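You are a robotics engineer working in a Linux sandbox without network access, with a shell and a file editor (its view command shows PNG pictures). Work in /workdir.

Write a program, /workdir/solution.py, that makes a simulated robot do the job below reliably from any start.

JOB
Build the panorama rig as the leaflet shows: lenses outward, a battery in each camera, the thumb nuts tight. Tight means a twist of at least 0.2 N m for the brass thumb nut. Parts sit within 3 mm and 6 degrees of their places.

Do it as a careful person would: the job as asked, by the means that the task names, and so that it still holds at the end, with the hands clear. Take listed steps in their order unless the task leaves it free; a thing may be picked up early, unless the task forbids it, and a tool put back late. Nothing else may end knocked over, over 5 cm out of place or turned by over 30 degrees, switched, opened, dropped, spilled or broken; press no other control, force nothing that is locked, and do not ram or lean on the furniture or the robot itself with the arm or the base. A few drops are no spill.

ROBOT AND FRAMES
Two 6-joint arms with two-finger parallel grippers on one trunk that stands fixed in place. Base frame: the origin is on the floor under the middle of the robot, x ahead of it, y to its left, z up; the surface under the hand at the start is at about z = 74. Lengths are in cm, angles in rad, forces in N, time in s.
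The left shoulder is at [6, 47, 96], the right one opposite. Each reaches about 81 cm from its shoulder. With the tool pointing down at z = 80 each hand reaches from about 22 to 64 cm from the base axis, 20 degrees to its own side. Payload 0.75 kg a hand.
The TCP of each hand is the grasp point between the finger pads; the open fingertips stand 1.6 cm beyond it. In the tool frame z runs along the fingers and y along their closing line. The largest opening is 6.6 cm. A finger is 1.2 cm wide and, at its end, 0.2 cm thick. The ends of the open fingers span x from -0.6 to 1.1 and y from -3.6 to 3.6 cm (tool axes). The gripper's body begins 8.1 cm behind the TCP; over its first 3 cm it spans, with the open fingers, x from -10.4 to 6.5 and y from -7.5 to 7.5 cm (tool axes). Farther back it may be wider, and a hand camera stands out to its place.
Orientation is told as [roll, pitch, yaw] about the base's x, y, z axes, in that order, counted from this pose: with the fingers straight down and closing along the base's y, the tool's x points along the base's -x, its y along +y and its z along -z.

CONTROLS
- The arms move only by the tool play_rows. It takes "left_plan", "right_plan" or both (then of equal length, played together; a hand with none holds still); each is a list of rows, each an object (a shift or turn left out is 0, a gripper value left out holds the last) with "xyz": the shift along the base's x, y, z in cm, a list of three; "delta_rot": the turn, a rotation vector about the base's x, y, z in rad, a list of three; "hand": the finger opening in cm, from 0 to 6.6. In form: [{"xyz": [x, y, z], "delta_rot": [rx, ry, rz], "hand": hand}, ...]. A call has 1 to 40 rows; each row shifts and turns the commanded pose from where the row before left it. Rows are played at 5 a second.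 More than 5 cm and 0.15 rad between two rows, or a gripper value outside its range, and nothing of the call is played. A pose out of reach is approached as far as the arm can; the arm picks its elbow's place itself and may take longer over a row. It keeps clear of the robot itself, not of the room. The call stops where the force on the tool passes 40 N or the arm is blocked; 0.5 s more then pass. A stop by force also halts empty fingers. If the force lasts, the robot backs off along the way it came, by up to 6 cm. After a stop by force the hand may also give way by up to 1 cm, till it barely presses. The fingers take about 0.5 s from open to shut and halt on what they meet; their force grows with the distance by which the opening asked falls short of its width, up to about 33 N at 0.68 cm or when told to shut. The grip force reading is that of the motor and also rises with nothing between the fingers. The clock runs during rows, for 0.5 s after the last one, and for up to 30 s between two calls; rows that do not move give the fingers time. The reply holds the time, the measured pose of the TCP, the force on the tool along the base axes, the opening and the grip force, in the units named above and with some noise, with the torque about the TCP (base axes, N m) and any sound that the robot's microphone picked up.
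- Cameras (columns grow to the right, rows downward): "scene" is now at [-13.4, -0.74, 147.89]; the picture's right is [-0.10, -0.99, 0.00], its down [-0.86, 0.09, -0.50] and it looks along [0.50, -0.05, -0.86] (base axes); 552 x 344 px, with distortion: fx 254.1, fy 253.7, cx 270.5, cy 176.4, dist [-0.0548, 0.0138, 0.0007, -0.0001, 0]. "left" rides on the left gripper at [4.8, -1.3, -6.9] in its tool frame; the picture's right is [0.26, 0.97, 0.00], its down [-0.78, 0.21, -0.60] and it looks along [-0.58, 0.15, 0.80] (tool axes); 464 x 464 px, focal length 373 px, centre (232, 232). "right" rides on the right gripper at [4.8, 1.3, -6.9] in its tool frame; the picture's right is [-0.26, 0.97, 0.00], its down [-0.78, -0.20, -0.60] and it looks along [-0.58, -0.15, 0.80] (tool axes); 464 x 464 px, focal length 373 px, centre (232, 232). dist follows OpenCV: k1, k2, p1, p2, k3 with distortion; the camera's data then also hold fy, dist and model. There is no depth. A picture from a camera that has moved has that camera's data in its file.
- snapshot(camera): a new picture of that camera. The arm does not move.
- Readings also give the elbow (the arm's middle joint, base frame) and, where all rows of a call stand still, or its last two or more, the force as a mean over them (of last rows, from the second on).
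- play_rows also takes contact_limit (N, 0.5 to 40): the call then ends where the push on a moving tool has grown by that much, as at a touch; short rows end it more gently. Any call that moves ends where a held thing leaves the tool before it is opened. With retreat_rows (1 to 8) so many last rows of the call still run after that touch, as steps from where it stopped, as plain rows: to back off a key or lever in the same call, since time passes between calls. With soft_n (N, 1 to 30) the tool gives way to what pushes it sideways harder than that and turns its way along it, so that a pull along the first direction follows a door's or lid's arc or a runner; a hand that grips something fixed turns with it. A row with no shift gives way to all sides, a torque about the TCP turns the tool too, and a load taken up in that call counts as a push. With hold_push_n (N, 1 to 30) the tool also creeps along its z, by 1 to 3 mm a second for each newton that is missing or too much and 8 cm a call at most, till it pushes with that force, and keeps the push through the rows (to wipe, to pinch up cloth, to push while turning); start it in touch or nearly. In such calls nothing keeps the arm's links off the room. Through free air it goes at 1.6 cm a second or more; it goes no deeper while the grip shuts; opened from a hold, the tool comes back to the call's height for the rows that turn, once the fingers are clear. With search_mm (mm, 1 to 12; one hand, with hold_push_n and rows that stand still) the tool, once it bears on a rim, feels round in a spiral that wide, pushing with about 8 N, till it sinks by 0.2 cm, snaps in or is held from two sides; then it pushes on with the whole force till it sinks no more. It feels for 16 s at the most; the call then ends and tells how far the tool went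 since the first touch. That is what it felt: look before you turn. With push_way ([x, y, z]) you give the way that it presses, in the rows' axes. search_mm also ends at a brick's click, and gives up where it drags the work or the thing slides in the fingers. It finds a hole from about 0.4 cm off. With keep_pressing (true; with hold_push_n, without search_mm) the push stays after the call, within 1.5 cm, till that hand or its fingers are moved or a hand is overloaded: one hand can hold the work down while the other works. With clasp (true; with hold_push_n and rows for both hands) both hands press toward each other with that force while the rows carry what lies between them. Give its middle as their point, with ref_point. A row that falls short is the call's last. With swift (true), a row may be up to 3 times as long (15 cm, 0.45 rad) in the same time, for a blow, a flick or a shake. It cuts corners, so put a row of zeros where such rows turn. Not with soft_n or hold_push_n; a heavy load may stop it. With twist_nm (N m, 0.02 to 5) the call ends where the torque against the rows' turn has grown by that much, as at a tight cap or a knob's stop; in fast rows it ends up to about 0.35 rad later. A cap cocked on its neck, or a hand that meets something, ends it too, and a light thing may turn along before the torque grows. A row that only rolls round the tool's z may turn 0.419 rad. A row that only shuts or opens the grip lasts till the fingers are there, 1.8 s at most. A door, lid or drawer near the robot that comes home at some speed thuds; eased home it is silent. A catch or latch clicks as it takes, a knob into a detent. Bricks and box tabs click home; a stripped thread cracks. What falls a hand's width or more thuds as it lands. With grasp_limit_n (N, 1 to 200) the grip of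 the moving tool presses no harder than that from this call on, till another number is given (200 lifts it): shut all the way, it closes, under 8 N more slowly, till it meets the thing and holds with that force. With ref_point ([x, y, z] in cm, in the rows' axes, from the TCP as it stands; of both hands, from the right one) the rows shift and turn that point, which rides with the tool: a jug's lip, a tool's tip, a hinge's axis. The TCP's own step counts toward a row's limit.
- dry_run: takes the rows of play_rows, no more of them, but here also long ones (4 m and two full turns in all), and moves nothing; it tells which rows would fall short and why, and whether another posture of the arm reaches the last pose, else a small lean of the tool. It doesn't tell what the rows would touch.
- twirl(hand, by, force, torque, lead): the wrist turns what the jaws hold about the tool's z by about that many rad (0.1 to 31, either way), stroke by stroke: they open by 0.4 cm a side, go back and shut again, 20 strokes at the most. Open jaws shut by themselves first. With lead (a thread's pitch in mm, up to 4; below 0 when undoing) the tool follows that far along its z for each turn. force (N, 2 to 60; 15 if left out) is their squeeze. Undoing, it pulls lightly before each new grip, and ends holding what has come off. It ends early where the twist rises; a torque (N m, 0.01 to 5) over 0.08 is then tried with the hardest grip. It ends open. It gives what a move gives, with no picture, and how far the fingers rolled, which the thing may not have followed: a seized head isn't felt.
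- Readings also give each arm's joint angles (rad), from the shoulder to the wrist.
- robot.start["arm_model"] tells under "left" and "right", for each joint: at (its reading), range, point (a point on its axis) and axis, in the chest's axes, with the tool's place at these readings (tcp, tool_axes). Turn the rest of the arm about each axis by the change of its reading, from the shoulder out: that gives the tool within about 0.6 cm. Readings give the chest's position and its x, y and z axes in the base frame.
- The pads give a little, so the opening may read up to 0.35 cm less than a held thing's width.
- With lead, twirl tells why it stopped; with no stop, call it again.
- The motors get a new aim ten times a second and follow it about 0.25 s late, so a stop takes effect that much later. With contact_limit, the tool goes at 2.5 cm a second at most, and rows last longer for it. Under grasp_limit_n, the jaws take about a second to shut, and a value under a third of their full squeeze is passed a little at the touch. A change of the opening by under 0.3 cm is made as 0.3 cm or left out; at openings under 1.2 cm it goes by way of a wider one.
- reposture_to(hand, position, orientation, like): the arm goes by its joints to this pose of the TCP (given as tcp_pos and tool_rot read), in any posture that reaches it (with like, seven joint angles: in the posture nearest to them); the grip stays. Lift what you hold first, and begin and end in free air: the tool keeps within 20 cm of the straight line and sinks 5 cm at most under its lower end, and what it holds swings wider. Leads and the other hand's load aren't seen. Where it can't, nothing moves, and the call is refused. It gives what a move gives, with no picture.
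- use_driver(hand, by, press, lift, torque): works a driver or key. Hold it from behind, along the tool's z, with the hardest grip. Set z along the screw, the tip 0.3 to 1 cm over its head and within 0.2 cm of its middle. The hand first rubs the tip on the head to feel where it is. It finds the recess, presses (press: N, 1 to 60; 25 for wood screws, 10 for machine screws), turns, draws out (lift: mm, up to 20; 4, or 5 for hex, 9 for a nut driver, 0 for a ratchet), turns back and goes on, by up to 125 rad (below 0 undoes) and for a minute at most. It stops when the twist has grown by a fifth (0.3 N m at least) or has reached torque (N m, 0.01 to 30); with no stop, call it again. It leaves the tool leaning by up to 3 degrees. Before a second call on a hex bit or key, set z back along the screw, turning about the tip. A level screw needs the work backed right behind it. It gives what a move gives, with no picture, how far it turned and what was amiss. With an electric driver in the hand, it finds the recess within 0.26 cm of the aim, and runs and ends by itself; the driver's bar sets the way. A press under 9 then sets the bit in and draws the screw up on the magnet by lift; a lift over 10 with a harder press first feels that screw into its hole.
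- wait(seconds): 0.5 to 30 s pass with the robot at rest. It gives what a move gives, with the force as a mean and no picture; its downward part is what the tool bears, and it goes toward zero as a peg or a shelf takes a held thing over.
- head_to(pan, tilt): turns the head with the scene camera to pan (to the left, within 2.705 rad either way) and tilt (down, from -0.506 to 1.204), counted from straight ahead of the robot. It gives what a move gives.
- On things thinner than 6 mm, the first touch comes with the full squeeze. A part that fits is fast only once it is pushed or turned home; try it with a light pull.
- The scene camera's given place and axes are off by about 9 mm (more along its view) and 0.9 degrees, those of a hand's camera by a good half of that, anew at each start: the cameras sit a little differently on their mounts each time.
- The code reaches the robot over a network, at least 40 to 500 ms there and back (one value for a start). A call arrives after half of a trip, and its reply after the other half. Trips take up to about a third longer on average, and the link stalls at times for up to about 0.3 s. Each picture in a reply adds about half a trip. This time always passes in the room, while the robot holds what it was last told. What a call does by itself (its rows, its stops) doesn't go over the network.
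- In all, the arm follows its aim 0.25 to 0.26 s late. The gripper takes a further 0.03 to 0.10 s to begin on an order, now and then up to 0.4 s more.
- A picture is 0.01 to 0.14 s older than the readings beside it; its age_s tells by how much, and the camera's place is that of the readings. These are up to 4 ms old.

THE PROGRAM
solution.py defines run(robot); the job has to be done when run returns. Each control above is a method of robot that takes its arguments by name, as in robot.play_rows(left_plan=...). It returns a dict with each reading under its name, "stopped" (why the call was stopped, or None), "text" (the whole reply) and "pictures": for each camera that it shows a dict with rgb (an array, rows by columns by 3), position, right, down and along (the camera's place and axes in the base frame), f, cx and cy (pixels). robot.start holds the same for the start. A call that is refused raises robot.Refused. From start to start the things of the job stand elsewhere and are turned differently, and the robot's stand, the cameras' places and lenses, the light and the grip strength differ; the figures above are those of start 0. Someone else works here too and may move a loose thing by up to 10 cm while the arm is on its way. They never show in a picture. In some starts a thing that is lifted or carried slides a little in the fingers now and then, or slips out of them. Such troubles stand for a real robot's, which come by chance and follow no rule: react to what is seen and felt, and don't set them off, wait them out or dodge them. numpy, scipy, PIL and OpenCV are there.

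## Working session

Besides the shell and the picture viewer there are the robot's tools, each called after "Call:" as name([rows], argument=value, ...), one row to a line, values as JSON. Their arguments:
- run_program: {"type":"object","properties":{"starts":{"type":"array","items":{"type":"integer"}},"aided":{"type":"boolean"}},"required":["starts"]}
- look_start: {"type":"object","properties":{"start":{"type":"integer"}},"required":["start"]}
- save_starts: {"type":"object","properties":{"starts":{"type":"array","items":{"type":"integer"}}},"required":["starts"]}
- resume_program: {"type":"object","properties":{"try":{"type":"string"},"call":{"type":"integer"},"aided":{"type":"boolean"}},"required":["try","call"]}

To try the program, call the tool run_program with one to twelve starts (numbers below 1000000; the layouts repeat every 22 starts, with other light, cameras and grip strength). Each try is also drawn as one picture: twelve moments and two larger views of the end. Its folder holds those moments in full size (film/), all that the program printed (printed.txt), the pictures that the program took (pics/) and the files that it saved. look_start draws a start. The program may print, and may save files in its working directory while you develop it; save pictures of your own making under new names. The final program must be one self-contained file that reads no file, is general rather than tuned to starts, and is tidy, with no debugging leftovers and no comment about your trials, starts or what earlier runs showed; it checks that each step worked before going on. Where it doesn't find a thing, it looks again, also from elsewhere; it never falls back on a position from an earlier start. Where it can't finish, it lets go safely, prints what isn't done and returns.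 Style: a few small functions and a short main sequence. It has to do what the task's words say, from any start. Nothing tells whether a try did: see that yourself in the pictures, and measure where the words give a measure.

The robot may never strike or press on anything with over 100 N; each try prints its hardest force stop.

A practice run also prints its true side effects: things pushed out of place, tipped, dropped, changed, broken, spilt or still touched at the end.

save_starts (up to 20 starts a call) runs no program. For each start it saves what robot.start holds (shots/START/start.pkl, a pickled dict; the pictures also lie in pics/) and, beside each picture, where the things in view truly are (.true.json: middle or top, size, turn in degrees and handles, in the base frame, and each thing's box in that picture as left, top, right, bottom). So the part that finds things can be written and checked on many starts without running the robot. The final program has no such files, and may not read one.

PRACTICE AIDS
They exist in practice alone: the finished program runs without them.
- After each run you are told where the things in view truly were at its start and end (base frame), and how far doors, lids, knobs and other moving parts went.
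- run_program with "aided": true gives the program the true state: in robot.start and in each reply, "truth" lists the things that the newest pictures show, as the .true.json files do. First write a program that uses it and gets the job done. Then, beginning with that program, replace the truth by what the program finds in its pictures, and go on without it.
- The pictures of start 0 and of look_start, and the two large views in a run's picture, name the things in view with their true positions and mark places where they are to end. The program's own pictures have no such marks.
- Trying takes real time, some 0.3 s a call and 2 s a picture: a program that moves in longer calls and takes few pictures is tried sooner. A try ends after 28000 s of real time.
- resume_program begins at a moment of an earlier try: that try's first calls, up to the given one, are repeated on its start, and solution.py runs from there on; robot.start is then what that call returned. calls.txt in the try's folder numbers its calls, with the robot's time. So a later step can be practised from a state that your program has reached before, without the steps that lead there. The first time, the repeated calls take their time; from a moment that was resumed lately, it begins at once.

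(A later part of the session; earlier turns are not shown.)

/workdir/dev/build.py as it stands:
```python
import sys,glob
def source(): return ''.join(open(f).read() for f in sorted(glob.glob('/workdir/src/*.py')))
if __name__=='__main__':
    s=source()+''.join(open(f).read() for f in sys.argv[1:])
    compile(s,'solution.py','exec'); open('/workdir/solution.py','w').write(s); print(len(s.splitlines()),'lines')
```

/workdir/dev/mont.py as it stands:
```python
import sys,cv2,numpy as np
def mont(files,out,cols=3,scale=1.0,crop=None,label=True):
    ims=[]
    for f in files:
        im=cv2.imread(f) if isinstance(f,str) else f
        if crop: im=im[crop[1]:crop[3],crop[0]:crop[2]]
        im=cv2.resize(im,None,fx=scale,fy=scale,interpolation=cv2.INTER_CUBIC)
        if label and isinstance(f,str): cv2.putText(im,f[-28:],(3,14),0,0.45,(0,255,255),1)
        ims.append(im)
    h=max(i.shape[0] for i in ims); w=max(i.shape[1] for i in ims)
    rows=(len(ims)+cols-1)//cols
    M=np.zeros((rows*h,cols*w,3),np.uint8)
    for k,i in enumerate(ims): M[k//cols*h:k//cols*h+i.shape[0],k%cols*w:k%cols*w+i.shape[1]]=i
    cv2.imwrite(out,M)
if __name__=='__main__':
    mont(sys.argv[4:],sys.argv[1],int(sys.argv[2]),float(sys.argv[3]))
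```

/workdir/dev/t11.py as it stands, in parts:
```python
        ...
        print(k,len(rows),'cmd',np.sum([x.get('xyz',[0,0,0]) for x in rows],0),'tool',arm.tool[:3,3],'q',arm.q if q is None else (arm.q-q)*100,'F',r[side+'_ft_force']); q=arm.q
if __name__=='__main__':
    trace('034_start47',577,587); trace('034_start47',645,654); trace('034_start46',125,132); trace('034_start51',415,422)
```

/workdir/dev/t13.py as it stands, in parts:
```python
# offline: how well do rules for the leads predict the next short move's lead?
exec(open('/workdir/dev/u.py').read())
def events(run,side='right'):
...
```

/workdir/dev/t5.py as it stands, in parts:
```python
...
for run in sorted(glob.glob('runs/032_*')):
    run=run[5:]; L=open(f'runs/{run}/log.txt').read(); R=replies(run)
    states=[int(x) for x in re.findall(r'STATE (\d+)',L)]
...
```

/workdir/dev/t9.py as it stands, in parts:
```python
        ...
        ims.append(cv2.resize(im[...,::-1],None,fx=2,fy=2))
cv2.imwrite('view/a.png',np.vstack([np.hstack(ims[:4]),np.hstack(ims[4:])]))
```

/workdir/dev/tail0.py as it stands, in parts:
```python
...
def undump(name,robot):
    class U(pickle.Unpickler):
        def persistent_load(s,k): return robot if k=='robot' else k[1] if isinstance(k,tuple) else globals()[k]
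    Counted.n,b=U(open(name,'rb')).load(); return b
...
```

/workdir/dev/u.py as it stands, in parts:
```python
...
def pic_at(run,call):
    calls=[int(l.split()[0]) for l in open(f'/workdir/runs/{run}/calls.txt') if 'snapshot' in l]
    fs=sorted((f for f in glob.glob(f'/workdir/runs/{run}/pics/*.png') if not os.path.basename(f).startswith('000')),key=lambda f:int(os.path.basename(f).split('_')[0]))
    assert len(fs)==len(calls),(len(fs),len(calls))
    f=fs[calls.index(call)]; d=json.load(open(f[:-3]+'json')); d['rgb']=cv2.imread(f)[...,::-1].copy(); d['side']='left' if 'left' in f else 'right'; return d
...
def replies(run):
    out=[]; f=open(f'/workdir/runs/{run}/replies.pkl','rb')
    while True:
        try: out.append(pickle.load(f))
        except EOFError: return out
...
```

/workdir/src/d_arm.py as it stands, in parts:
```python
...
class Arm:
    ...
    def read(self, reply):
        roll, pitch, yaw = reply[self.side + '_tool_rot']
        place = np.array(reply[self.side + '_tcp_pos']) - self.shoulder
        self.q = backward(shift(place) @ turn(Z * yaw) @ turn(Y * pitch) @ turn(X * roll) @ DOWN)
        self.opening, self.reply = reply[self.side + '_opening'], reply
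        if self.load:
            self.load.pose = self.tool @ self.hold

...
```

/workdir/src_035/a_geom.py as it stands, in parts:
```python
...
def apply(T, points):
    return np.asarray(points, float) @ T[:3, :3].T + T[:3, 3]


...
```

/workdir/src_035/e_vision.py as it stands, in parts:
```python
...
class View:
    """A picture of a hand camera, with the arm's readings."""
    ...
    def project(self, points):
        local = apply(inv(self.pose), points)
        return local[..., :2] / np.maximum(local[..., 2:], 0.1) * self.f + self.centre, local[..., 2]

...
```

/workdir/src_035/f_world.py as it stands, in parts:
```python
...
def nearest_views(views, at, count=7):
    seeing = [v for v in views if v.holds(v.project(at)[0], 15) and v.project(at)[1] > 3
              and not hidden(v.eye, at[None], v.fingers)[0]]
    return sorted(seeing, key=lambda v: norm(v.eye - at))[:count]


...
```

Call:
run_program(starts=[55,56,57,58,59,60,61,62,63,69,73,75], aided=false)

```text
start 55: the program ran to its end; ended at 2292 s after 1226 calls; force stops 0; side effects: none; picture: runs/035_start55/film.png
truly, at the start (base frame, cm): rig base middle [52.9, -0.2, 79.9], turned -90.0 degrees; rig camera middle [46.6, 33.8, 78.1], turned 44.0 degrees; teal battery middle [34.4, 9.7, 76.5], turned 51.0 degrees; rig camera middle [63.9, 14.9, 78.1], turned 93.0 degrees; teal battery middle [33.5, 18.1, 76.5], turned 83.0 degrees; rig camera middle [51.9, 43.7, 75.5], turned -136.0 degrees; teal battery middle [68.2, 25.4, 74.5], turned -105.0 degrees; rig camera middle [57.5, 32.9, 78.1], turned -98.0 degrees; teal battery middle [37.4, 35.1, 76.5], turned -56.0 degrees; rig camera middle [47.4, 18.3, 78.1], turned 111.0 degrees; teal battery middle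 [34.2, 27.4, 76.5], turned 43.0 degrees; rig camera middle [35.4, 2.3, 78.1], turned 19.0 degrees; teal battery middle [64.6, 23.6, 76.5], turned 22.0 degrees; blue top plate middle [54.8, -21.7, 76.2], turned 21.0 degrees; spacer tube middle [38.5, -16.2, 79.5], turned -90.0 degrees; spacer tube middle [38.5, -21.2, 79.5], turned -90.0 degrees
truly, at the end (base frame, cm): rig base middle [50.7, -31.8, 79.9], turned 49.0 degrees; rig camera middle [54.7, -27.0, 79.1], turned 139.0 degrees; teal battery middle [52.7, -37.4, 81.5], turned -162.0 degrees; rig camera middle [48.5, -25.9, 79.1], turned -161.0 degrees; rig camera middle [52.8, -37.7, 79.1], turned 18.0 degrees; teal battery middle [44.7, -30.6, 81.5], turned 79.0 degrees; rig camera middle [56.8, -33.0, 79.1], turned 80.0 degrees; rig camera middle [46.6, -36.5, 79.1], turned -41.0 degrees; teal battery middle [46.8, -36.3, 81.5], turned 139.0 degrees; rig camera middle [44.5, -30.6, 79.1], turned -101.0 degrees; teal battery middle [56.6, -32.9, 81.5], turned -100.0 degrees; blue top plate middle [50.9, -30.6, 84.6], turned 169.0 degrees; spacer tube middle [52.0, -24.2, 79.5], turned -14.0 degrees; spacer tube middle [43.2, -34.3, 79.5], turned 110.0 degrees; brass thumb nut middle [52.1, -24.1, 84.5], turned -88.0 degrees; brass thumb nut middle [43.3, -34.4, 84.5], turned 92.0 degrees
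The rig is built and its nuts are tight.

start 56: the program ran to its end; ended at 2368 s after 1281 calls; force stops 0; side effects: none; picture: runs/035_start56/film.png
truly, at the start (base frame, cm): rig base middle [53.0, -2.0, 79.9], turned -90.0 degrees; rig camera middle [49.7, 31.0, 78.1], turned -84.0 degrees; teal battery middle [64.4, 15.5, 76.5], turned -25.0 degrees; rig camera middle [51.2, 19.3, 78.1], turned 80.0 degrees; teal battery middle [33.3, 27.7, 76.5], turned -78.0 degrees; rig camera middle [50.1, 43.3, 75.5], turned 169.0 degrees; teal battery middle [59.6, 41.3, 75.6], turned -6.0 degrees; rig camera middle [57.0, 29.2, 78.1], turned 0.0 degrees; teal battery middle [38.7, -9.0, 76.5], turned -148.0 degrees; rig camera middle [57.1, 16.1, 78.1], turned -73.0 degrees; teal battery middle [30.8, -7.2, 76.1], turned 160.0 degrees; rig camera middle [41.9, 36.3, 78.1], turned 13.0 degrees; teal battery middle [39.8, 8.5, 76.5], turned 26.0 degrees; blue top plate middle [53.5, -24.9, 76.2], turned -70.0 degrees; spacer tube middle [38.5, -18.0, 79.5], turned -90.0 degrees; spacer tube middle [38.5, -23.0, 79.5], turned -90.0 degrees
truly, at the end (base frame, cm): rig base middle [48.5, -32.6, 79.9], turned 48.0 degrees; rig camera middle [44.3, -37.3, 79.1], turned -42.0 degrees; teal battery middle [54.5, -33.8, 81.5], turned 78.0 degrees; rig camera middle [42.5, -31.3, 79.1], turned -102.0 degrees; rig camera middle [50.6, -38.5, 79.1], turned 18.0 degrees; teal battery middle [44.5, -37.1, 81.5], turned -42.0 degrees; rig camera middle [54.7, -33.8, 79.1], turned 78.0 degrees; teal battery middle [50.5, -38.2, 81.5], turned -162.0 degrees; rig camera middle [46.6, -26.6, 79.1], turned -162.0 degrees; rig camera middle [52.7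, -27.9, 79.1], turned 138.0 degrees; blue top plate middle [49.5, -33.3, 84.6], turned 48.0 degrees; spacer tube middle [50.0, -25.0, 79.5], turned -12.0 degrees; spacer tube middle [54.4, -37.8, 79.5], turned -132.0 degrees; spacer tube middle [41.1, -35.0, 79.5], turned 108.0 degrees; brass thumb nut middle [50.1, -25.0, 84.5], turned 25.0 degrees; brass thumb nut middle [41.1, -35.1, 84.5], turned 87.0 degrees
The rig is built and its nuts are tight.

start 57: the program ran to its end; ended at 2285 s after 1265 calls; force stops 0; side effects: none; picture: runs/035_start57/film.png
truly, at the start (base frame, cm): rig base middle [53.6, 0.4, 79.9], turned -91.0 degrees; rig camera middle [47.8, 32.5, 78.1], turned 129.0 degrees; teal battery middle [34.2, 31.2, 76.5], turned -152.0 degrees; rig camera middle [31.6, 18.6, 77.3], turned 88.0 degrees; teal battery middle [46.0, 21.0, 76.5], turned 49.0 degrees; rig camera middle [63.1, 23.7, 78.1], turned -81.0 degrees; teal battery middle [63.7, 41.6, 76.1], turned -112.0 degrees; rig camera middle [58.0, 33.6, 78.1], turned 102.0 degrees; teal battery middle [30.4, 1.4, 74.5], turned 54.0 degrees; rig camera middle [65.2, 33.8, 78.1], turned -12.0 degrees; teal battery middle [50.0, 38.1, 76.5], turned 31.0 degrees; rig camera middle [56.3, 42.5, 77.7], turned -83.0 degrees; teal battery middle [31.2, 10.1, 74.5], turned -90.0 degrees; blue top plate middle [53.5, -22.5, 76.2], turned -71.0 degrees; spacer tube middle [38.7, -15.3, 79.5], turned -91.0 degrees; spacer tube middle [38.6, -20.3, 79.5], turned -91.0 degrees
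truly, at the end (base frame, cm): rig base middle [47.3, -31.8, 79.9], turned 51.0 degrees; rig camera middle [41.1, -30.9, 79.1], turned -98.0 degrees; teal battery middle [53.3, -32.8, 81.5], turned 82.0 degrees; rig camera middle [43.4, -36.7, 79.1], turned -38.0 degrees; rig camera middle [49.6, -37.7, 79.1], turned 21.0 degrees; teal battery middle [49.5, -37.4, 81.5], turned 21.0 degrees; rig camera middle [51.1, -27.0, 79.1], turned 141.0 degrees; teal battery middle [45.2, -26.3, 81.5], turned -159.0 degrees; rig camera middle [45.0, -26.1, 79.1], turned -159.0 degrees; rig camera middle [53.5, -32.8, 79.1], turned 82.0 degrees; teal battery middle [43.6, -36.5, 81.5], turned -38.0 degrees; blue top plate middle [48.1, -32.6, 84.6], turned 52.0 degrees; spacer tube middle [48.4, -24.0, 79.5], turned -6.0 degrees; spacer tube middle [40.1, -34.7, 79.5], turned 112.0 degrees; brass thumb nut middle [40.1, -34.7, 84.5], turned -122.0 degrees; brass thumb nut middle [48.5, -24.1, 84.5], turned -138.0 degrees
The rig is built and its nuts are tight.

start 58: the program ran to its end; ended at 2207 s after 1165 calls; force stops 0; side effects: none; picture: runs/035_start58/film.png
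truly, at the start (base frame, cm): rig base middle [50.1, -4.7, 79.9], turned 89.0 degrees; rig camera middle [42.4, 27.1, 78.1], turned 165.0 degrees; teal battery middle [43.7, 15.0, 76.5], turned 50.0 degrees; rig camera middle [59.8, 22.9, 78.1], turned -7.0 degrees; teal battery middle [40.8, 18.8, 76.5], turned -3.0 degrees; rig camera middle [28.9, 37.6, 75.5], turned -148.0 degrees; teal battery middle [29.2, -11.2, 76.5], turned -36.0 degrees; rig camera middle [52.7, 26.0, 78.1], turned -98.0 degrees; teal battery middle [29.1, -5.5, 76.5], turned 40.0 degrees; rig camera middle [29.8, 4.3, 78.1], turned 4.0 degrees; teal battery middle [35.3, -17.2, 76.5], turned -23.0 degrees; rig camera middle [55.2, 34.9, 77.7], turned -124.0 degrees; teal battery middle [63.5, 18.6, 74.5], turned -66.0 degrees; blue top plate middle [53.5, -27.8, 76.2], turned 88.0 degrees; spacer tube middle [33.5, -23.0, 79.5], turned -90.0 degrees; spacer tube middle [33.5, -28.0, 79.5], turned -90.0 degrees
truly, at the end (base frame, cm): rig base middle [45.1, -29.1, 79.9], turned 173.0 degrees; rig camera middle [41.3, -34.1, 79.1], turned -37.0 degrees; rig camera middle [42.7, -23.4, 79.1], turned -158.0 degrees; teal battery middle [41.5, -33.9, 81.5], turned 142.0 degrees; rig camera middle [47.5, -34.9, 79.1], turned 22.0 degrees; teal battery middle [47.4, -34.6, 81.5], turned 22.0 degrees; rig camera middle [48.9, -24.2, 79.1], turned 143.0 degrees; rig camera middle [38.9, -28.3, 79.1], turned -97.0 degrees; rig camera middle [51.2, -30.0, 79.1], turned 82.0 degrees; teal battery middle [39.3, -28.3, 81.5], turned 83.0 degrees; blue top plate middle [45.3, -28.0, 84.6], turned 172.0 degrees; spacer tube middle [46.1, -21.3, 79.5], turned -9.0 degrees; spacer tube middle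 [51.3, -33.9, 79.5], turned -129.0 degrees; spacer tube middle [37.9, -32.0, 79.5], turned 112.0 degrees; brass thumb nut middle [37.9, -32.1, 84.5], turned 4.0 degrees; brass thumb nut middle [51.3, -33.9, 84.5], turned -142.0 degrees
The rig is built and its nuts are tight.

start 59: the program ran to its end; ended at 2026 s after 1148 calls; force stops 0; side effects: none; picture: runs/035_start59/film.png
truly, at the start (base frame, cm): rig base middle [48.0, -7.0, 79.9], turned -90.0 degrees; rig camera middle [44.7, 26.0, 78.1], turned -84.0 degrees; teal battery middle [29.0, 27.2, 76.5], turned 83.0 degrees; rig camera middle [55.4, 17.0, 78.1], turned -103.0 degrees; teal battery middle [39.3, 35.3, 75.7], turned 14.0 degrees; rig camera middle [33.9, -14.7, 78.1], turned 43.0 degrees; teal battery middle [28.6, -8.9, 76.5], turned 176.0 degrees; rig camera middle [52.7, 26.0, 78.1], turned -98.0 degrees; teal battery middle [62.2, 5.5, 75.7], turned 145.0 degrees; rig camera middle [44.6, 35.2, 77.7], turned 98.0 degrees; teal battery middle [49.0, 19.5, 76.5], turned 29.0 degrees; rig camera middle [29.2, -2.9, 78.1], turned -90.0 degrees; teal battery middle [26.8, -18.9, 75.7], turned 87.0 degrees; blue top plate middle [54.4, -37.4, 76.2], turned -102.0 degrees; spacer tube middle [33.5, -23.0, 79.5], turned -90.0 degrees; spacer tube middle [33.5, -28.0, 79.5], turned -90.0 degrees
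truly, at the end (base frame, cm): rig base middle [44.4, -31.1, 79.9], turned 51.0 degrees; rig camera middle [48.4, -26.2, 79.1], turned 141.0 degrees; teal battery middle [50.3, -32.0, 81.5], turned -99.0 degrees; rig camera middle [50.6, -32.1, 79.1], turned 81.0 degrees; rig camera middle [40.5, -36.0, 79.1], turned -39.0 degrees; teal battery middle [46.6, -36.6, 81.5], turned 21.0 degrees; rig camera middle [42.2, -25.3, 79.1], turned -158.0 degrees; teal battery middle [38.6, -30.2, 81.5], turned -99.0 degrees; rig camera middle [46.7, -36.9, 79.1], turned 21.0 degrees; rig camera middle [38.3, -30.2, 79.1], turned -99.0 degrees; teal battery middle [40.7, -35.7, 81.5], turned -39.0 degrees; blue top plate middle [45.3, -31.8, 84.6], turned 51.0 degrees; spacer tube middle [45.7, -23.4, 79.5], turned -10.0 degrees; spacer tube middle [50.6, -36.0, 79.5], turned -130.0 degrees; spacer tube middle [37.1, -33.8, 79.5], turned 112.0 degrees; brass thumb nut middle [50.5, -36.0, 84.5], turned -47.0 degrees
The rig is built and its nuts are tight.

start 60: the program ran to its end; ended at 2220 s after 1204 calls; force stops 0; side effects: none; picture: runs/035_start60/film.png
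truly, at the start (base frame, cm): rig base middle [54.8, -4.4, 79.9], turned -176.0 degrees; rig camera middle [49.1, 33.6, 78.1], turned -127.0 degrees; teal battery middle [38.9, 35.1, 76.5], turned 67.0 degrees; rig camera middle [56.6, 39.5, 77.8], turned 61.0 degrees; teal battery middle [48.7, 21.1, 76.5], turned -8.0 degrees; rig camera middle [54.2, 10.2, 78.1], turned -7.0 degrees; teal battery middle [33.2, 35.7, 76.5], turned -41.0 degrees; rig camera middle [57.7, 31.0, 78.1], turned -98.0 degrees; teal battery middle [30.7, 28.0, 75.7], turned -98.0 degrees; rig camera middle [75.3, 21.5, 77.3], turned -111.0 degrees; teal battery middle [50.6, 15.9, 76.5], turned 6.0 degrees; rig camera middle [62.2, 11.4, 78.1], turned -144.0 degrees; teal battery middle [33.7, 13.0, 76.5], turned -103.0 degrees; blue top plate middle [54.6, -25.9, 76.2], turned 88.0 degrees; spacer tube middle [38.5, -18.0, 79.5], turned -90.0 degrees; spacer tube middle [38.5, -23.0, 79.5], turned -90.0 degrees
truly, at the end (base frame, cm): rig base middle [48.0, -34.1, 79.9], turned -74.0 degrees; rig camera middle [54.1, -35.5, 79.1], turned 76.0 degrees; teal battery middle [53.8, -35.4, 81.5], turned -104.0 degrees; rig camera middle [43.7, -38.5, 79.1], turned -44.0 degrees; teal battery middle [49.6, -39.8, 81.5], turned -164.0 degrees; rig camera middle [52.4, -29.6, 79.1], turned 136.0 degrees; teal battery middle [43.9, -38.3, 81.5], turned 136.0 degrees; rig camera middle [46.3, -28.0, 79.1], turned -164.0 degrees; teal battery middle [52.1, -29.8, 81.5], turned 136.0 degrees; rig camera middle [49.7, -40.1, 79.1], turned 16.0 degrees; teal battery middle [42.3, -32.5, 81.5], turned 76.0 degrees; rig camera middle [42.0, -32.5, 79.1], turned -104.0 degrees; teal battery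 middle [46.4, -28.3, 81.5], turned -164.0 degrees; blue top plate middle [47.0, -34.4, 84.6], turned -74.0 degrees; spacer tube middle [40.6, -36.1, 79.5], turned 104.0 degrees; spacer tube middle [50.0, -26.5, 79.5], turned -17.0 degrees
The rig is built and its nuts are tight.

start 61: the program ran to its end; ended at 2409 s after 1201 calls; force stops 0; side effects: none; picture: runs/035_start61/film.png
truly, at the start (base frame, cm): rig base middle [53.4, 0.2, 79.9], turned -88.0 degrees; rig camera middle [45.8, 31.4, 78.1], turned 143.0 degrees; teal battery middle [61.4, 38.6, 76.5], turned 121.0 degrees; rig camera middle [57.5, 18.7, 78.1], turned 97.0 degrees; teal battery middle [63.6, 25.3, 76.5], turned -29.0 degrees; rig camera middle [39.1, 10.8, 78.1], turned -174.0 degrees; teal battery middle [39.0, 34.7, 76.5], turned -158.0 degrees; rig camera middle [57.0, 33.4, 78.1], turned -96.0 degrees; teal battery middle [31.5, -4.6, 76.1], turned -169.0 degrees; rig camera middle [51.3, 18.9, 78.1], turned -14.0 degrees; teal battery middle [64.4, 31.3, 76.5], turned 121.0 degrees; rig camera middle [46.1, 44.0, 75.5], turned 45.0 degrees; teal battery middle [36.2, 1.8, 76.5], turned -8.0 degrees; blue top plate middle [55.9, -21.2, 76.2], turned 72.0 degrees; spacer tube middle [39.5, -16.3, 79.5], turned -88.0 degrees; spacer tube middle [39.7, -21.3, 79.5], turned -88.0 degrees
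truly, at the end (base frame, cm): rig base middle [51.4, -31.7, 79.9], turned 48.0 degrees; rig camera middle [45.3, -30.5, 79.1], turned -102.0 degrees; rig camera middle [47.3, -36.4, 79.1], turned -42.0 degrees; teal battery middle [53.3, -37.3, 81.5], turned -162.0 degrees; rig camera middle [49.5, -25.7, 79.1], turned -162.0 degrees; teal battery middle [55.4, -27.3, 81.5], turned 138.0 degrees; rig camera middle [57.6, -33.0, 79.1], turned 78.0 degrees; teal battery middle [47.5, -36.2, 81.5], turned -42.0 degrees; rig camera middle [55.6, -27.0, 79.1], turned 138.0 degrees; teal battery middle [57.3, -33.0, 81.5], turned 78.0 degrees; rig camera middle [53.4, -37.6, 79.1], turned 18.0 degrees; blue top plate middle [51.7, -30.6, 84.6], turned 168.0 degrees; spacer tube middle [57.3, -36.9, 79.5], turned -134.0 degrees; spacer tube middle [53.0, -24.0, 79.5], turned -60.0 degrees; spacer tube middle [44.0, -34.1, 79.5], turned 108.0 degrees; brass thumb nut middle [53.0, -24.1, 84.5], turned -162.0 degrees
The rig is built and its nuts are tight.

start 62: the program ran to its end; ended at 2456 s after 1241 calls; force stops 0; side effects: none; picture: runs/035_start62/film.png
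truly, at the start (base frame, cm): rig base middle [48.5, -5.8, 79.9], turned -89.0 degrees; rig camera middle [46.3, 29.5, 78.1], turned 43.0 degrees; teal battery middle [38.9, 13.8, 76.5], turned -74.0 degrees; rig camera middle [26.6, 2.8, 77.9], turned 28.0 degrees; teal battery middle [58.3, 20.8, 76.5], turned -160.0 degrees; rig camera middle [44.2, 11.7, 78.1], turned 114.0 degrees; teal battery middle [28.6, 13.6, 76.5], turned -82.0 degrees; rig camera middle [52.7, 27.3, 78.1], turned -97.0 degrees; teal battery middle [58.1, 15.7, 76.5], turned -113.0 degrees; rig camera middle [35.6, 5.0, 78.1], turned -176.0 degrees; teal battery middle [33.7, -8.7, 76.5], turned 173.0 degrees; rig camera middle [65.2, 29.7, 75.5], turned -110.0 degrees; teal battery middle [29.4, 29.6, 76.5], turned -178.0 degrees; blue top plate middle [49.3, -28.6, 76.2], turned -69.0 degrees; spacer tube middle [34.2, -22.0, 79.5], turned -89.0 degrees; spacer tube middle [34.3, -27.0, 79.5], turned -89.0 degrees
truly, at the end (base frame, cm): rig base middle [45.1, -27.5, 79.9], turned 52.0 degrees; rig camera middle [39.0, -26.6, 79.1], turned -99.0 degrees; teal battery middle [51.0, -28.4, 81.5], turned -98.0 degrees; rig camera middle [42.9, -21.7, 79.1], turned -158.0 degrees; rig camera middle [49.0, -22.6, 79.1], turned 142.0 degrees; teal battery middle [39.2, -26.7, 81.5], turned 82.0 degrees; rig camera middle [51.4, -28.4, 79.1], turned 82.0 degrees; teal battery middle [43.0, -21.9, 81.5], turned -158.0 degrees; rig camera middle [41.2, -32.5, 79.1], turned -39.0 degrees; teal battery middle [47.3, -33.0, 81.5], turned 22.0 degrees; rig camera middle [47.5, -33.3, 79.1], turned 22.0 degrees; blue top plate middle [46.1, -28.2, 84.6], turned 51.0 degrees; spacer tube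 middle [46.3, -19.8, 79.5], turned -10.0 degrees; spacer tube middle [51.2, -32.4, 79.5], turned -130.0 degrees; spacer tube middle [37.9, -30.3, 79.5], turned 112.0 degrees; brass thumb nut middle [51.3, -32.4, 84.5], turned -23.0 degrees
The rig is built and its nuts are tight.

start 63: the program ran to its end; ended at 2383 s after 1221 calls; force stops 0; side effects: none; picture: runs/035_start63/film.png
truly, at the start (base frame, cm): rig base middle [49.0, -6.0, 79.9], turned -90.0 degrees; rig camera middle [50.4, 29.2, 78.1], turned -16.0 degrees; teal battery middle [55.5, 16.3, 76.5], turned 52.0 degrees; rig camera middle [48.8, 39.6, 77.3], turned -69.0 degrees; teal battery middle [63.6, 10.4, 75.0], turned 118.0 degrees; rig camera middle [56.4, 23.0, 78.1], turned 142.0 degrees; teal battery middle [61.1, 30.8, 76.5], turned -88.0 degrees; rig camera middle [40.6, 24.0, 78.1], turned 94.0 degrees; teal battery middle [47.0, 18.0, 76.5], turned 100.0 degrees; rig camera middle [29.0, 31.6, 78.1], turned -1.0 degrees; teal battery middle [51.9, 10.7, 76.5], turned 40.0 degrees; rig camera middle [33.5, -8.5, 78.1], turned 161.0 degrees; teal battery middle [30.5, -15.7, 76.5], turned -101.0 degrees; blue top plate middle [52.7, -26.8, 76.2], turned 93.0 degrees; spacer tube middle [34.4, -21.9, 79.5], turned -90.0 degrees; spacer tube middle [34.4, -26.9, 79.5], turned -90.0 degrees
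truly, at the end (base frame, cm): rig base middle [45.7, -26.5, 79.9], turned 56.0 degrees; rig camera middle [48.4, -32.1, 79.1], turned 26.0 degrees; rig camera middle [49.1, -21.3, 79.1], turned 146.0 degrees; teal battery middle [39.7, -26.1, 81.5], turned -93.0 degrees; rig camera middle [42.2, -31.7, 79.1], turned -33.0 degrees; rig camera middle [52.0, -26.9, 79.1], turned 86.0 degrees; teal battery middle [51.6, -26.9, 81.5], turned 87.0 degrees; rig camera middle [42.8, -20.9, 79.1], turned -154.0 degrees; rig camera middle [39.4, -26.1, 79.1], turned -94.0 degrees; blue top plate middle [44.8, -27.0, 84.6], turned -64.0 degrees; spacer tube middle [46.2, -18.7, 79.5], turned -3.0 degrees; spacer tube middle [52.2, -30.8, 79.5], turned -124.0 degrees; spacer tube middle [38.7, -29.9, 79.5], turned 116.0 degrees; brass thumb nut middle [38.7, -30.0, 84.5], turned -161.0 degrees; brass thumb nut middle [52.2, -30.8, 84.5], turned 168.0 degrees; brass thumb nut middle [46.2, -18.7, 84.5], turned 46.0 degrees
The rig is built and its nuts are tight.

start 69: the program ran to its end; ended at 2478 s after 1342 calls; force stops 0; side effects: none; picture: runs/035_start69/film.png
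truly, at the start (base frame, cm): rig base middle [54.4, -0.9, 79.9], turned -87.0 degrees; rig camera middle [52.0, 31.3, 78.1], turned 96.0 degrees; teal battery middle [64.3, 24.4, 76.5], turned 118.0 degrees; rig camera middle [64.9, 16.7, 78.1], turned 176.0 degrees; teal battery middle [44.6, 17.7, 76.5], turned 176.0 degrees; rig camera middle [44.4, 38.0, 78.1], turned 102.0 degrees; teal battery middle [35.6, 11.4, 76.5], turned -26.0 degrees; rig camera middle [57.1, 32.4, 78.1], turned -95.0 degrees; teal battery middle [68.3, 30.7, 74.5], turned 109.0 degrees; rig camera middle [37.4, 3.7, 78.1], turned 67.0 degrees; teal battery middle [43.8, 12.4, 76.5], turned 96.0 degrees; rig camera middle [58.3, 24.8, 78.1], turned -29.0 degrees; teal battery middle [55.9, 37.9, 76.5], turned -166.0 degrees; blue top plate middle [56.2, -22.5, 76.2], turned -12.0 degrees; spacer tube middle [40.9, -17.7, 79.5], turned -87.0 degrees; spacer tube middle [41.2, -22.7, 79.5], turned -87.0 degrees
truly, at the end (base frame, cm): rig base middle [51.5, -33.7, 79.9], turned -78.0 degrees; rig camera middle [46.9, -37.9, 79.1], turned -49.0 degrees; rig camera middle [57.5, -35.7, 79.1], turned 71.0 degrees; teal battery middle [52.7, -39.5, 81.5], turned 12.0 degrees; rig camera middle [45.6, -31.7, 79.1], turned -109.0 degrees; teal battery middle [47.1, -37.7, 81.5], turned 131.0 degrees; rig camera middle [50.3, -27.6, 79.1], turned -168.0 degrees; teal battery middle [45.9, -31.8, 81.5], turned -109.0 degrees; rig camera middle [56.2, -29.6, 79.1], turned 131.0 degrees; rig camera middle [52.8, -39.8, 79.1], turned 12.0 degrees; teal battery middle [57.1, -35.6, 81.5], turned 71.0 degrees; blue top plate middle [52.3, -34.6, 84.6], turned 41.0 degrees; spacer tube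 middle [43.8, -35.3, 79.5], turned 114.0 degrees; spacer tube middle [54.0, -26.3, 79.5], turned -19.0 degrees; brass thumb nut middle [43.9, -35.3, 84.5], turned 111.0 degrees; brass thumb nut middle [54.0, -26.3, 84.5], turned -36.0 degrees
The rig is built and its nuts are tight.

start 73: the program ran to its end; ended at 2282 s after 954 calls; force stops 0; side effects: none; picture: runs/035_start73/film.png
truly, at the start (base frame, cm): rig base middle [53.0, -12.0, 79.9], turned -90.0 degrees; rig camera middle [46.2, 19.4, 78.1], turned -170.0 degrees; teal battery middle [44.0, 1.8, 76.5], turned -82.0 degrees; rig camera middle [54.2, 8.9, 78.1], turned 171.0 degrees; teal battery middle [38.5, -9.6, 76.5], turned 138.0 degrees; rig camera middle [67.8, 24.4, 77.7], turned -176.0 degrees; teal battery middle [33.5, -3.5, 76.5], turned -2.0 degrees; rig camera middle [57.7, 24.3, 78.1], turned -27.0 degrees; teal battery middle [59.0, 30.0, 75.7], turned -151.0 degrees; rig camera middle [44.0, 25.4, 78.1], turned 54.0 degrees; teal battery middle [50.8, 29.6, 75.7], turned -169.0 degrees; rig camera middle [62.0, 5.3, 78.1], turned 104.0 degrees; teal battery middle [32.6, 11.7, 76.5], turned -69.0 degrees; blue top plate middle [53.5, -34.9, 76.2], turned -70.0 degrees; spacer tube middle [38.5, -28.0, 79.5], turned -90.0 degrees; spacer tube middle [38.5, -33.0, 79.5], turned -90.0 degrees
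truly, at the end (base frame, cm): rig base middle [51.4, -34.2, 79.9], turned -74.0 degrees; rig camera middle [49.6, -28.1, 79.1], turned -164.0 degrees; teal battery middle [55.4, -29.7, 81.5], turned -43.0 degrees; rig camera middle [45.3, -32.7, 79.1], turned -104.0 degrees; teal battery middle [47.3, -38.5, 81.5], turned 136.0 degrees; rig camera middle [55.7, -29.6, 79.1], turned 137.0 degrees; teal battery middle [52.9, -39.8, 81.5], turned -165.0 degrees; rig camera middle [47.1, -38.7, 79.1], turned -45.0 degrees; teal battery middle [49.7, -28.4, 81.5], turned -165.0 degrees; rig camera middle [57.5, -35.6, 79.1], turned 77.0 degrees; teal battery middle [45.6, -32.7, 81.5], turned -104.0 degrees; rig camera middle [53.1, -40.1, 79.1], turned 16.0 degrees; teal battery middle [57.2, -35.6, 81.5], turned -103.0 degrees; blue top plate middle [52.2, -34.9, 84.6], turned 46.0 degrees; spacer tube middle [53.2, -26.5, 79.5], turned -37.0 degrees; spacer tube middle [43.9, -36.3, 79.5], turned 107.0 degrees
Setback: no way was found to take a nut
Setback: no way was found to take a nut
Setback: no way was found to take a nut
Not done: 1 nut(s) to fit, 3 nut(s) to tighten

start 75: the program ran to its end; ended at 2658 s after 1344 calls; force stops 0; side effects: none; picture: runs/035_start75/film.png
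truly, at the start (base frame, cm): rig base middle [53.5, -11.6, 79.9], turned -89.0 degrees; rig camera middle [51.1, 18.0, 78.1], turned 57.0 degrees; teal battery middle [37.3, 23.1, 76.5], turned 151.0 degrees; rig camera middle [54.5, 30.3, 77.8], turned 101.0 degrees; teal battery middle [49.3, 7.3, 76.5], turned 140.0 degrees; rig camera middle [69.0, 12.7, 75.5], turned -86.0 degrees; teal battery middle [43.5, 26.5, 76.5], turned -70.0 degrees; rig camera middle [57.5, 21.5, 78.1], turned -97.0 degrees; teal battery middle [42.7, 10.9, 76.5], turned -176.0 degrees; rig camera middle [62.7, 28.5, 78.1], turned -89.0 degrees; teal battery middle [31.0, 19.6, 76.1], turned -178.0 degrees; rig camera middle [59.1, 9.0, 78.1], turned 95.0 degrees; teal battery middle [68.9, 19.6, 74.5], turned -123.0 degrees; blue top plate middle [54.4, -34.5, 76.2], turned -69.0 degrees; spacer tube middle [39.3, -27.9, 79.5], turned -89.0 degrees; spacer tube middle [39.4, -32.9, 79.5], turned -89.0 degrees
truly, at the end (base frame, cm): rig base middle [48.9, -32.9, 79.9], turned 43.0 degrees; rig camera middle [53.5, -28.6, 79.1], turned 133.0 degrees; teal battery middle [54.6, -34.5, 81.5], turned 73.0 degrees; rig camera middle [44.3, -37.1, 79.1], turned -47.0 degrees; rig camera middle [50.4, -39.0, 79.1], turned 13.0 degrees; teal battery middle [50.4, -38.7, 81.5], turned -167.0 degrees; rig camera middle [54.8, -34.6, 79.1], turned 73.0 degrees; teal battery middle [43.1, -31.2, 81.5], turned -106.0 degrees; rig camera middle [47.4, -26.8, 79.1], turned -167.0 degrees; rig camera middle [42.9, -31.1, 79.1], turned -107.0 degrees; teal battery middle [44.6, -36.9, 81.5], turned 133.0 degrees; blue top plate middle [49.7, -33.7, 84.6], turned 43.0 degrees; spacer tube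 middle [51.1, -25.4, 79.5], turned -17.0 degrees; spacer tube middle [41.3, -34.7, 79.5], turned 103.0 degrees; brass thumb nut middle [54.2, -38.5, 84.5], turned -43.0 degrees; brass thumb nut middle [41.3, -34.7, 84.5], turned 85.0 degrees
The rig is built and its nuts are tight.
```

```bash
cd /workdir; grep -E "NOT SEATED|MISSED|LOST|GAVE UP|STOP|SETBACK|UNSEATED|ADOPTED|ADRIFT|UNREACH|REFUSED|BLOCKED|landing" runs/035_*/log.txt | grep -v "it sank" | cut -c10-110 | sed 's/\/log.txt//'; echo; grep -E "nut|site|park" runs/035_start73/log.txt | grep -vE "seated" | cut -c1-130 | head -40
```

```text
start55:[271] STOP left stopped in row 7 (left hand): the held thing left the tool; the comma
start55:[272] LOST camera [63.95 14.51 81.3 ]
start55:[626] LOST tube [ 38.55 -16.46  79.5 ]
start55:[639] LOST tube [ 38.33 -16.89  79.54]
start55:[679] LOST plate [ 47.09 -50.98  74.12]
start56:[510] STOP left stopped in row 11 (left hand): the held thing left the tool; the comm
start56:[511] LOST battery [51.07  4.97 80.  ]
start61:[179] ADRIFT left [-0.21  3.58 -5.78  0.13  2.45 -1.54]
start61:[560] LOST tube [ 39.95 -21.5   79.46]
start63:[457] UNREACHABLE left [-0.67  1.17  0.47  0.    1.56 -1.38]
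start63:[457] MISSED battery [ 0.09  0.5  -6.5 ] [-16.5, 13.7, -1.2]
start63:[458] UNREACHABLE left [-0.68  1.07  0.28  0.01  1.77 -1.41]
start63:[509] LOST battery [ 30.91 -11.06  75.86]
start69:[177] STOP left stopped in row 6 (left hand): the held thing left the tool; the comma
start69:[178] LOST camera [45.75 31.78 83.51]
start69:[1342] ADRIFT right [-2.37 -0.74  0.21  0.94  0.52 -5.62]
start73:[116] STOP right stopped in row 4 (right hand): the held thing left the tool; the com
start73:[117] LOST base [ 54.47 -17.3   78.94]
start73:[554] GAVE UP battery
start73:[554]   landing [ 37.   -15.75  76.5 ]
start73:[565] LOST battery [ 37.07 -15.65  76.5 ]
start73:[788] STOP right stopped in row 6 (right hand): the held thing left the tool; the com
start73:[789] LOST nut [ 46.34 -52.35  81.  ]
start73:[820] NOT SEATED
start73:[820] LOST nut [ 53.35 -26.67  85.09]
start73:[865] SETBACK no way was found to take a nut
start73:[909] SETBACK no way was found to take a nut
start73:[953] SETBACK no way was found to take a nut
start75:[106] MISSED plate [0.08 0.08 0.07] [-1.5, -0.7, 2.4]
start75:[110] LOST plate [ 55.02 -34.73  74.84]
start75:[175] STOP right stopped in row 13 (right hand): the held thing left the tool; the co
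start75:[176] LOST camera [ 43.02 -12.38  83.1 ]
start75:[250] STOP right stopped in row 10 (right hand): the held thing left the tool; the co
start75:[251] LOST camera [41.06 -2.15 83.92]
start75:[352] ADRIFT left [-0.32 -2.56  3.61  4.24 -0.79 -5.96]

[93]     nut [ 56.57 -50.78  75.71] 0.65 373 2
[93]     nut [ 49.55 -49.12  75.76] 0.72 348 1
[93]     nut [ 40.59 -57.56  74.94] 0.63 275 2
[93] site [ 51.5  -34.25  74.8 ] 47.252645428589496
[93] park plate [ 54.65 -34.63  74.79] right -> [ 51.25 -62.75  74.04] (2.8, 2.8, 0.0)
[316] park camera [62.05  5.06 78.07] left -> [ 35.75 -18.    78.12] (3.1, np.float64(3.25), 1.5646237685397242)
[743] route nut [2.53 2.34 2.73]
[743] leg nut [ 56.57 -50.78  75.71] right -> [ 44.04 -36.44  85.16] 1
[746]   refit nut 0.75 46 [ 0.04  0.   -0.08] [-0.73  0.12  0.45]
[750]   shut nut right [-0.09 -0.1  -0.09] 2.51 (2.6, 2.6, 0.06) lean 1
[754]   hold nut 0.74 47 [-0.   -0.02 -0.04] [ 0.   -0.65 -0.  ] 2.51
[762] route nut [2.53 2.74]
[762] leg nut [ 49.55 -49.12  75.76] right -> [ 57.05 -39.73  85.17] 0
[764]   refit nut 0.77 46 [ 0.   -0.02 -0.1 ] [-0.22 -0.03  0.1 ]
[769]   shut nut right [-0.08 -0.09 -0.1 ] 2.48 (2.6, 2.6, 0.06) lean 1
[773]   hold nut 0.71 46 [-0.04 -0.03 -0.02] [-0.03 -1.43 -0.  ] 2.48
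[779] route nut [2.74]
[779] leg nut [ 40.59 -57.56  74.94] right -> [ 53.38 -26.72  85.2 ] 0
[781]   refit nut 0.69 45 [-0.    0.   -0.03] [-0.67 -0.05 -0.2 ]
[786]   shut nut right [ 0.03 -0.19 -0.  ] 2.51 (2.6, 2.6, 0.26) lean 1
[789] LOST nut [ 46.34 -52.35  81.  ]
[789] search {'nut': 1} [array([ 46.34, -52.35,  81.  ])]
[801]     nut [ 38.99 -55.98  74.87] 0.6 167 1
[801]     nut [ 38.97 -55.99  74.63] 0.68 176 15
[801] route nut [3.91]
[801] leg nut [ 38.97 -55.99  74.63] right -> [ 53.44 -26.68  85.2 ] 0
[803]   refit nut 0.66 46 [ 0.02 -0.05 -0.11] [ 0.05  0.89 -6.28]
[808]   shut nut right [ 0.21 -0.02 -0.15] 2.48 (2.6, 2.6, 0.26) lean 14
[813]   hold nut 0.56 42 [-0.14 -0.04  0.06] [-0.01 11.57 -0.  ] 2.48
[820] LOST nut [ 53.35 -26.67  85.09]
[820] search {'nut': 1} [array([ 53.35, -26.67,  85.09])]
[831] search {'nut': 1} []
[865]     nut [ 67.22 -10.07  74.84] 0.65 349 2
[865] route nut [inf]
[865] route nut [inf]
[865] SETBACK no way was found to take a nut
[876] search {'nut': 1} []
[909]     nut [ 67.25 -10.03  74.8 ] 0.63 353 2
[909] route nut [inf]
[909] route nut [inf]
```

View /workdir/runs/035_start73/film.png

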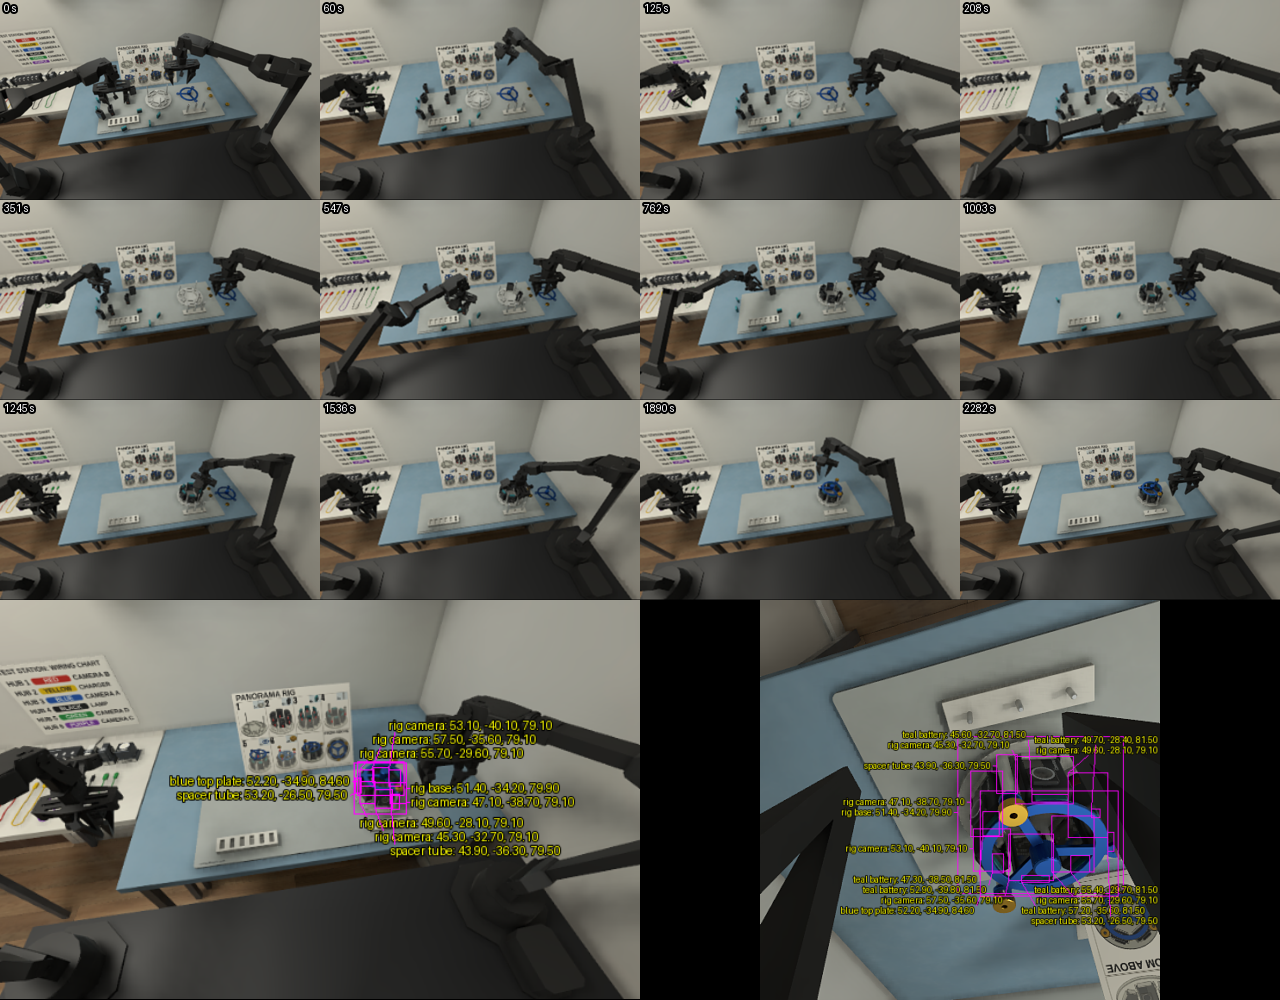

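```bash
cd /workdir; p(){ awk -v a=$2 -v b=$3 '{n=substr($1,2)+0; if(n>=a&&n<=b)print}' runs/035_start$1/log.txt | grep -vE "route|STATE" | cut -c1-140; echo; }; p 73 801 821; ls runs/035_start73/ov | awk -F_ '$1>=800 && $1<=821' | tr '\n' ' '; cat > dev/t14.py <<'EOF'
exec(open('/workdir/dev/u.py').read())
run='035_start73'; b=undump(f'runs/{run}/s779.pkl',None); R=replies(run)
def view(c):
    arm=getattr(b,R[c-1][1]['camera']); j=c-1
    while R[j][0]=='snapshot': j-=1
    arm.read(R[j][2]); return View(arm,dict(R[c-1][2]['pictures'][arm.side],rgb=pic_at(run,c)['rgb']))
def crop(v,p,r=40,s=240):
    c=np.clip(v.project(np.array(p))[0],0,463).astype(int); im=np.pad(v.rgb,((r,r),(r,r),(0,0)))[c[1]:c[1]+2*r,c[0]:c[0]+2*r]; return cv2.resize(im[...,::-1],(s,s),interpolation=cv2.INTER_CUBIC)
if __name__=='__main__':
    cs=[k+1 for k in range(789,802) if R[k][0]=='snapshot']; print(cs)
    ims=[crop(view(c),[39,-56,74.8]) for c in cs]+[crop(view(803),[39,-56,74.8],60)]
    v=view(813); ims.append(crop(v,apply(v.tool,[.3,0,1]),110)); ims.append(crop(view(820),[53.35,-26.67,85],150))
    V=nearest_views([view(k+1) for k in range(831,865) if R[k][0]=='snapshot'],np.array([67.2,-10,74.8]),2); ims+=[crop(v,[67.2,-10,74.8],70) for v in V]
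    cv2.imwrite('view/a.png',np.vstack([np.hstack(ims[:5]),np.hstack(ims[5:10])]))
EOF
python3 dev/t14.py
```

```text
[801] rig plate 0.81 253 [0.05 0.08 0.1 ] [-0.34 -0.18  0.18]
[801]   seated nut 0.00 0 [0. 0. 0.] [0. 0. 0.]
[801]     nut [ 38.99 -55.98  74.87] 0.6 167 1
[801]     nut [ 38.97 -55.99  74.63] 0.68 176 15
[801] leg nut [ 38.97 -55.99  74.63] right -> [ 53.44 -26.68  85.2 ] 0
[803]   refit nut 0.66 46 [ 0.02 -0.05 -0.11] [ 0.05  0.89 -6.28]
[808]   shut nut right [ 0.21 -0.02 -0.15] 2.48 (2.6, 2.6, 0.26) lean 14
[813]   hold nut 0.56 42 [-0.14 -0.04  0.06] [-0.01 11.57 -0.  ] 2.48
[813]   refit base 0.57 32 [-0.08  0.01 -0.01] [ 0.   -0.    0.09]
[814]     arrived -0.32
[815]     ready mm [-0.11 -0.68  3.54] rot [-0.07  0.17 -0.04] F [4.6, 2.3, -3.1] 
[816]     peck mm [ 2.15  0.04 -6.27] rot [ 0.26 -0.25  0.28] F [8.8, 2.7, 7.6] 
[817]     down mm [ 2.77  0.2  -8.07] rot [ 0.4  -0.55  0.23] F [8.0, 1.9, 9.2] 
[820]   seated nut 0.03 54 [-0.05 -0.03  0.2 ] [-0.06 -0.03 -0.  ]
[820] NOT SEATED
[820] LOST nut [ 53.35 -26.67  85.09]
[820] search {'nut': 1} [array([ 53.35, -26.67,  85.09])]

0803_0nut.jpg 0813_0nut.jpg 0813_1base.jpg 0820_0nut.jpg [793, 795, 797, 799, 801]
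```

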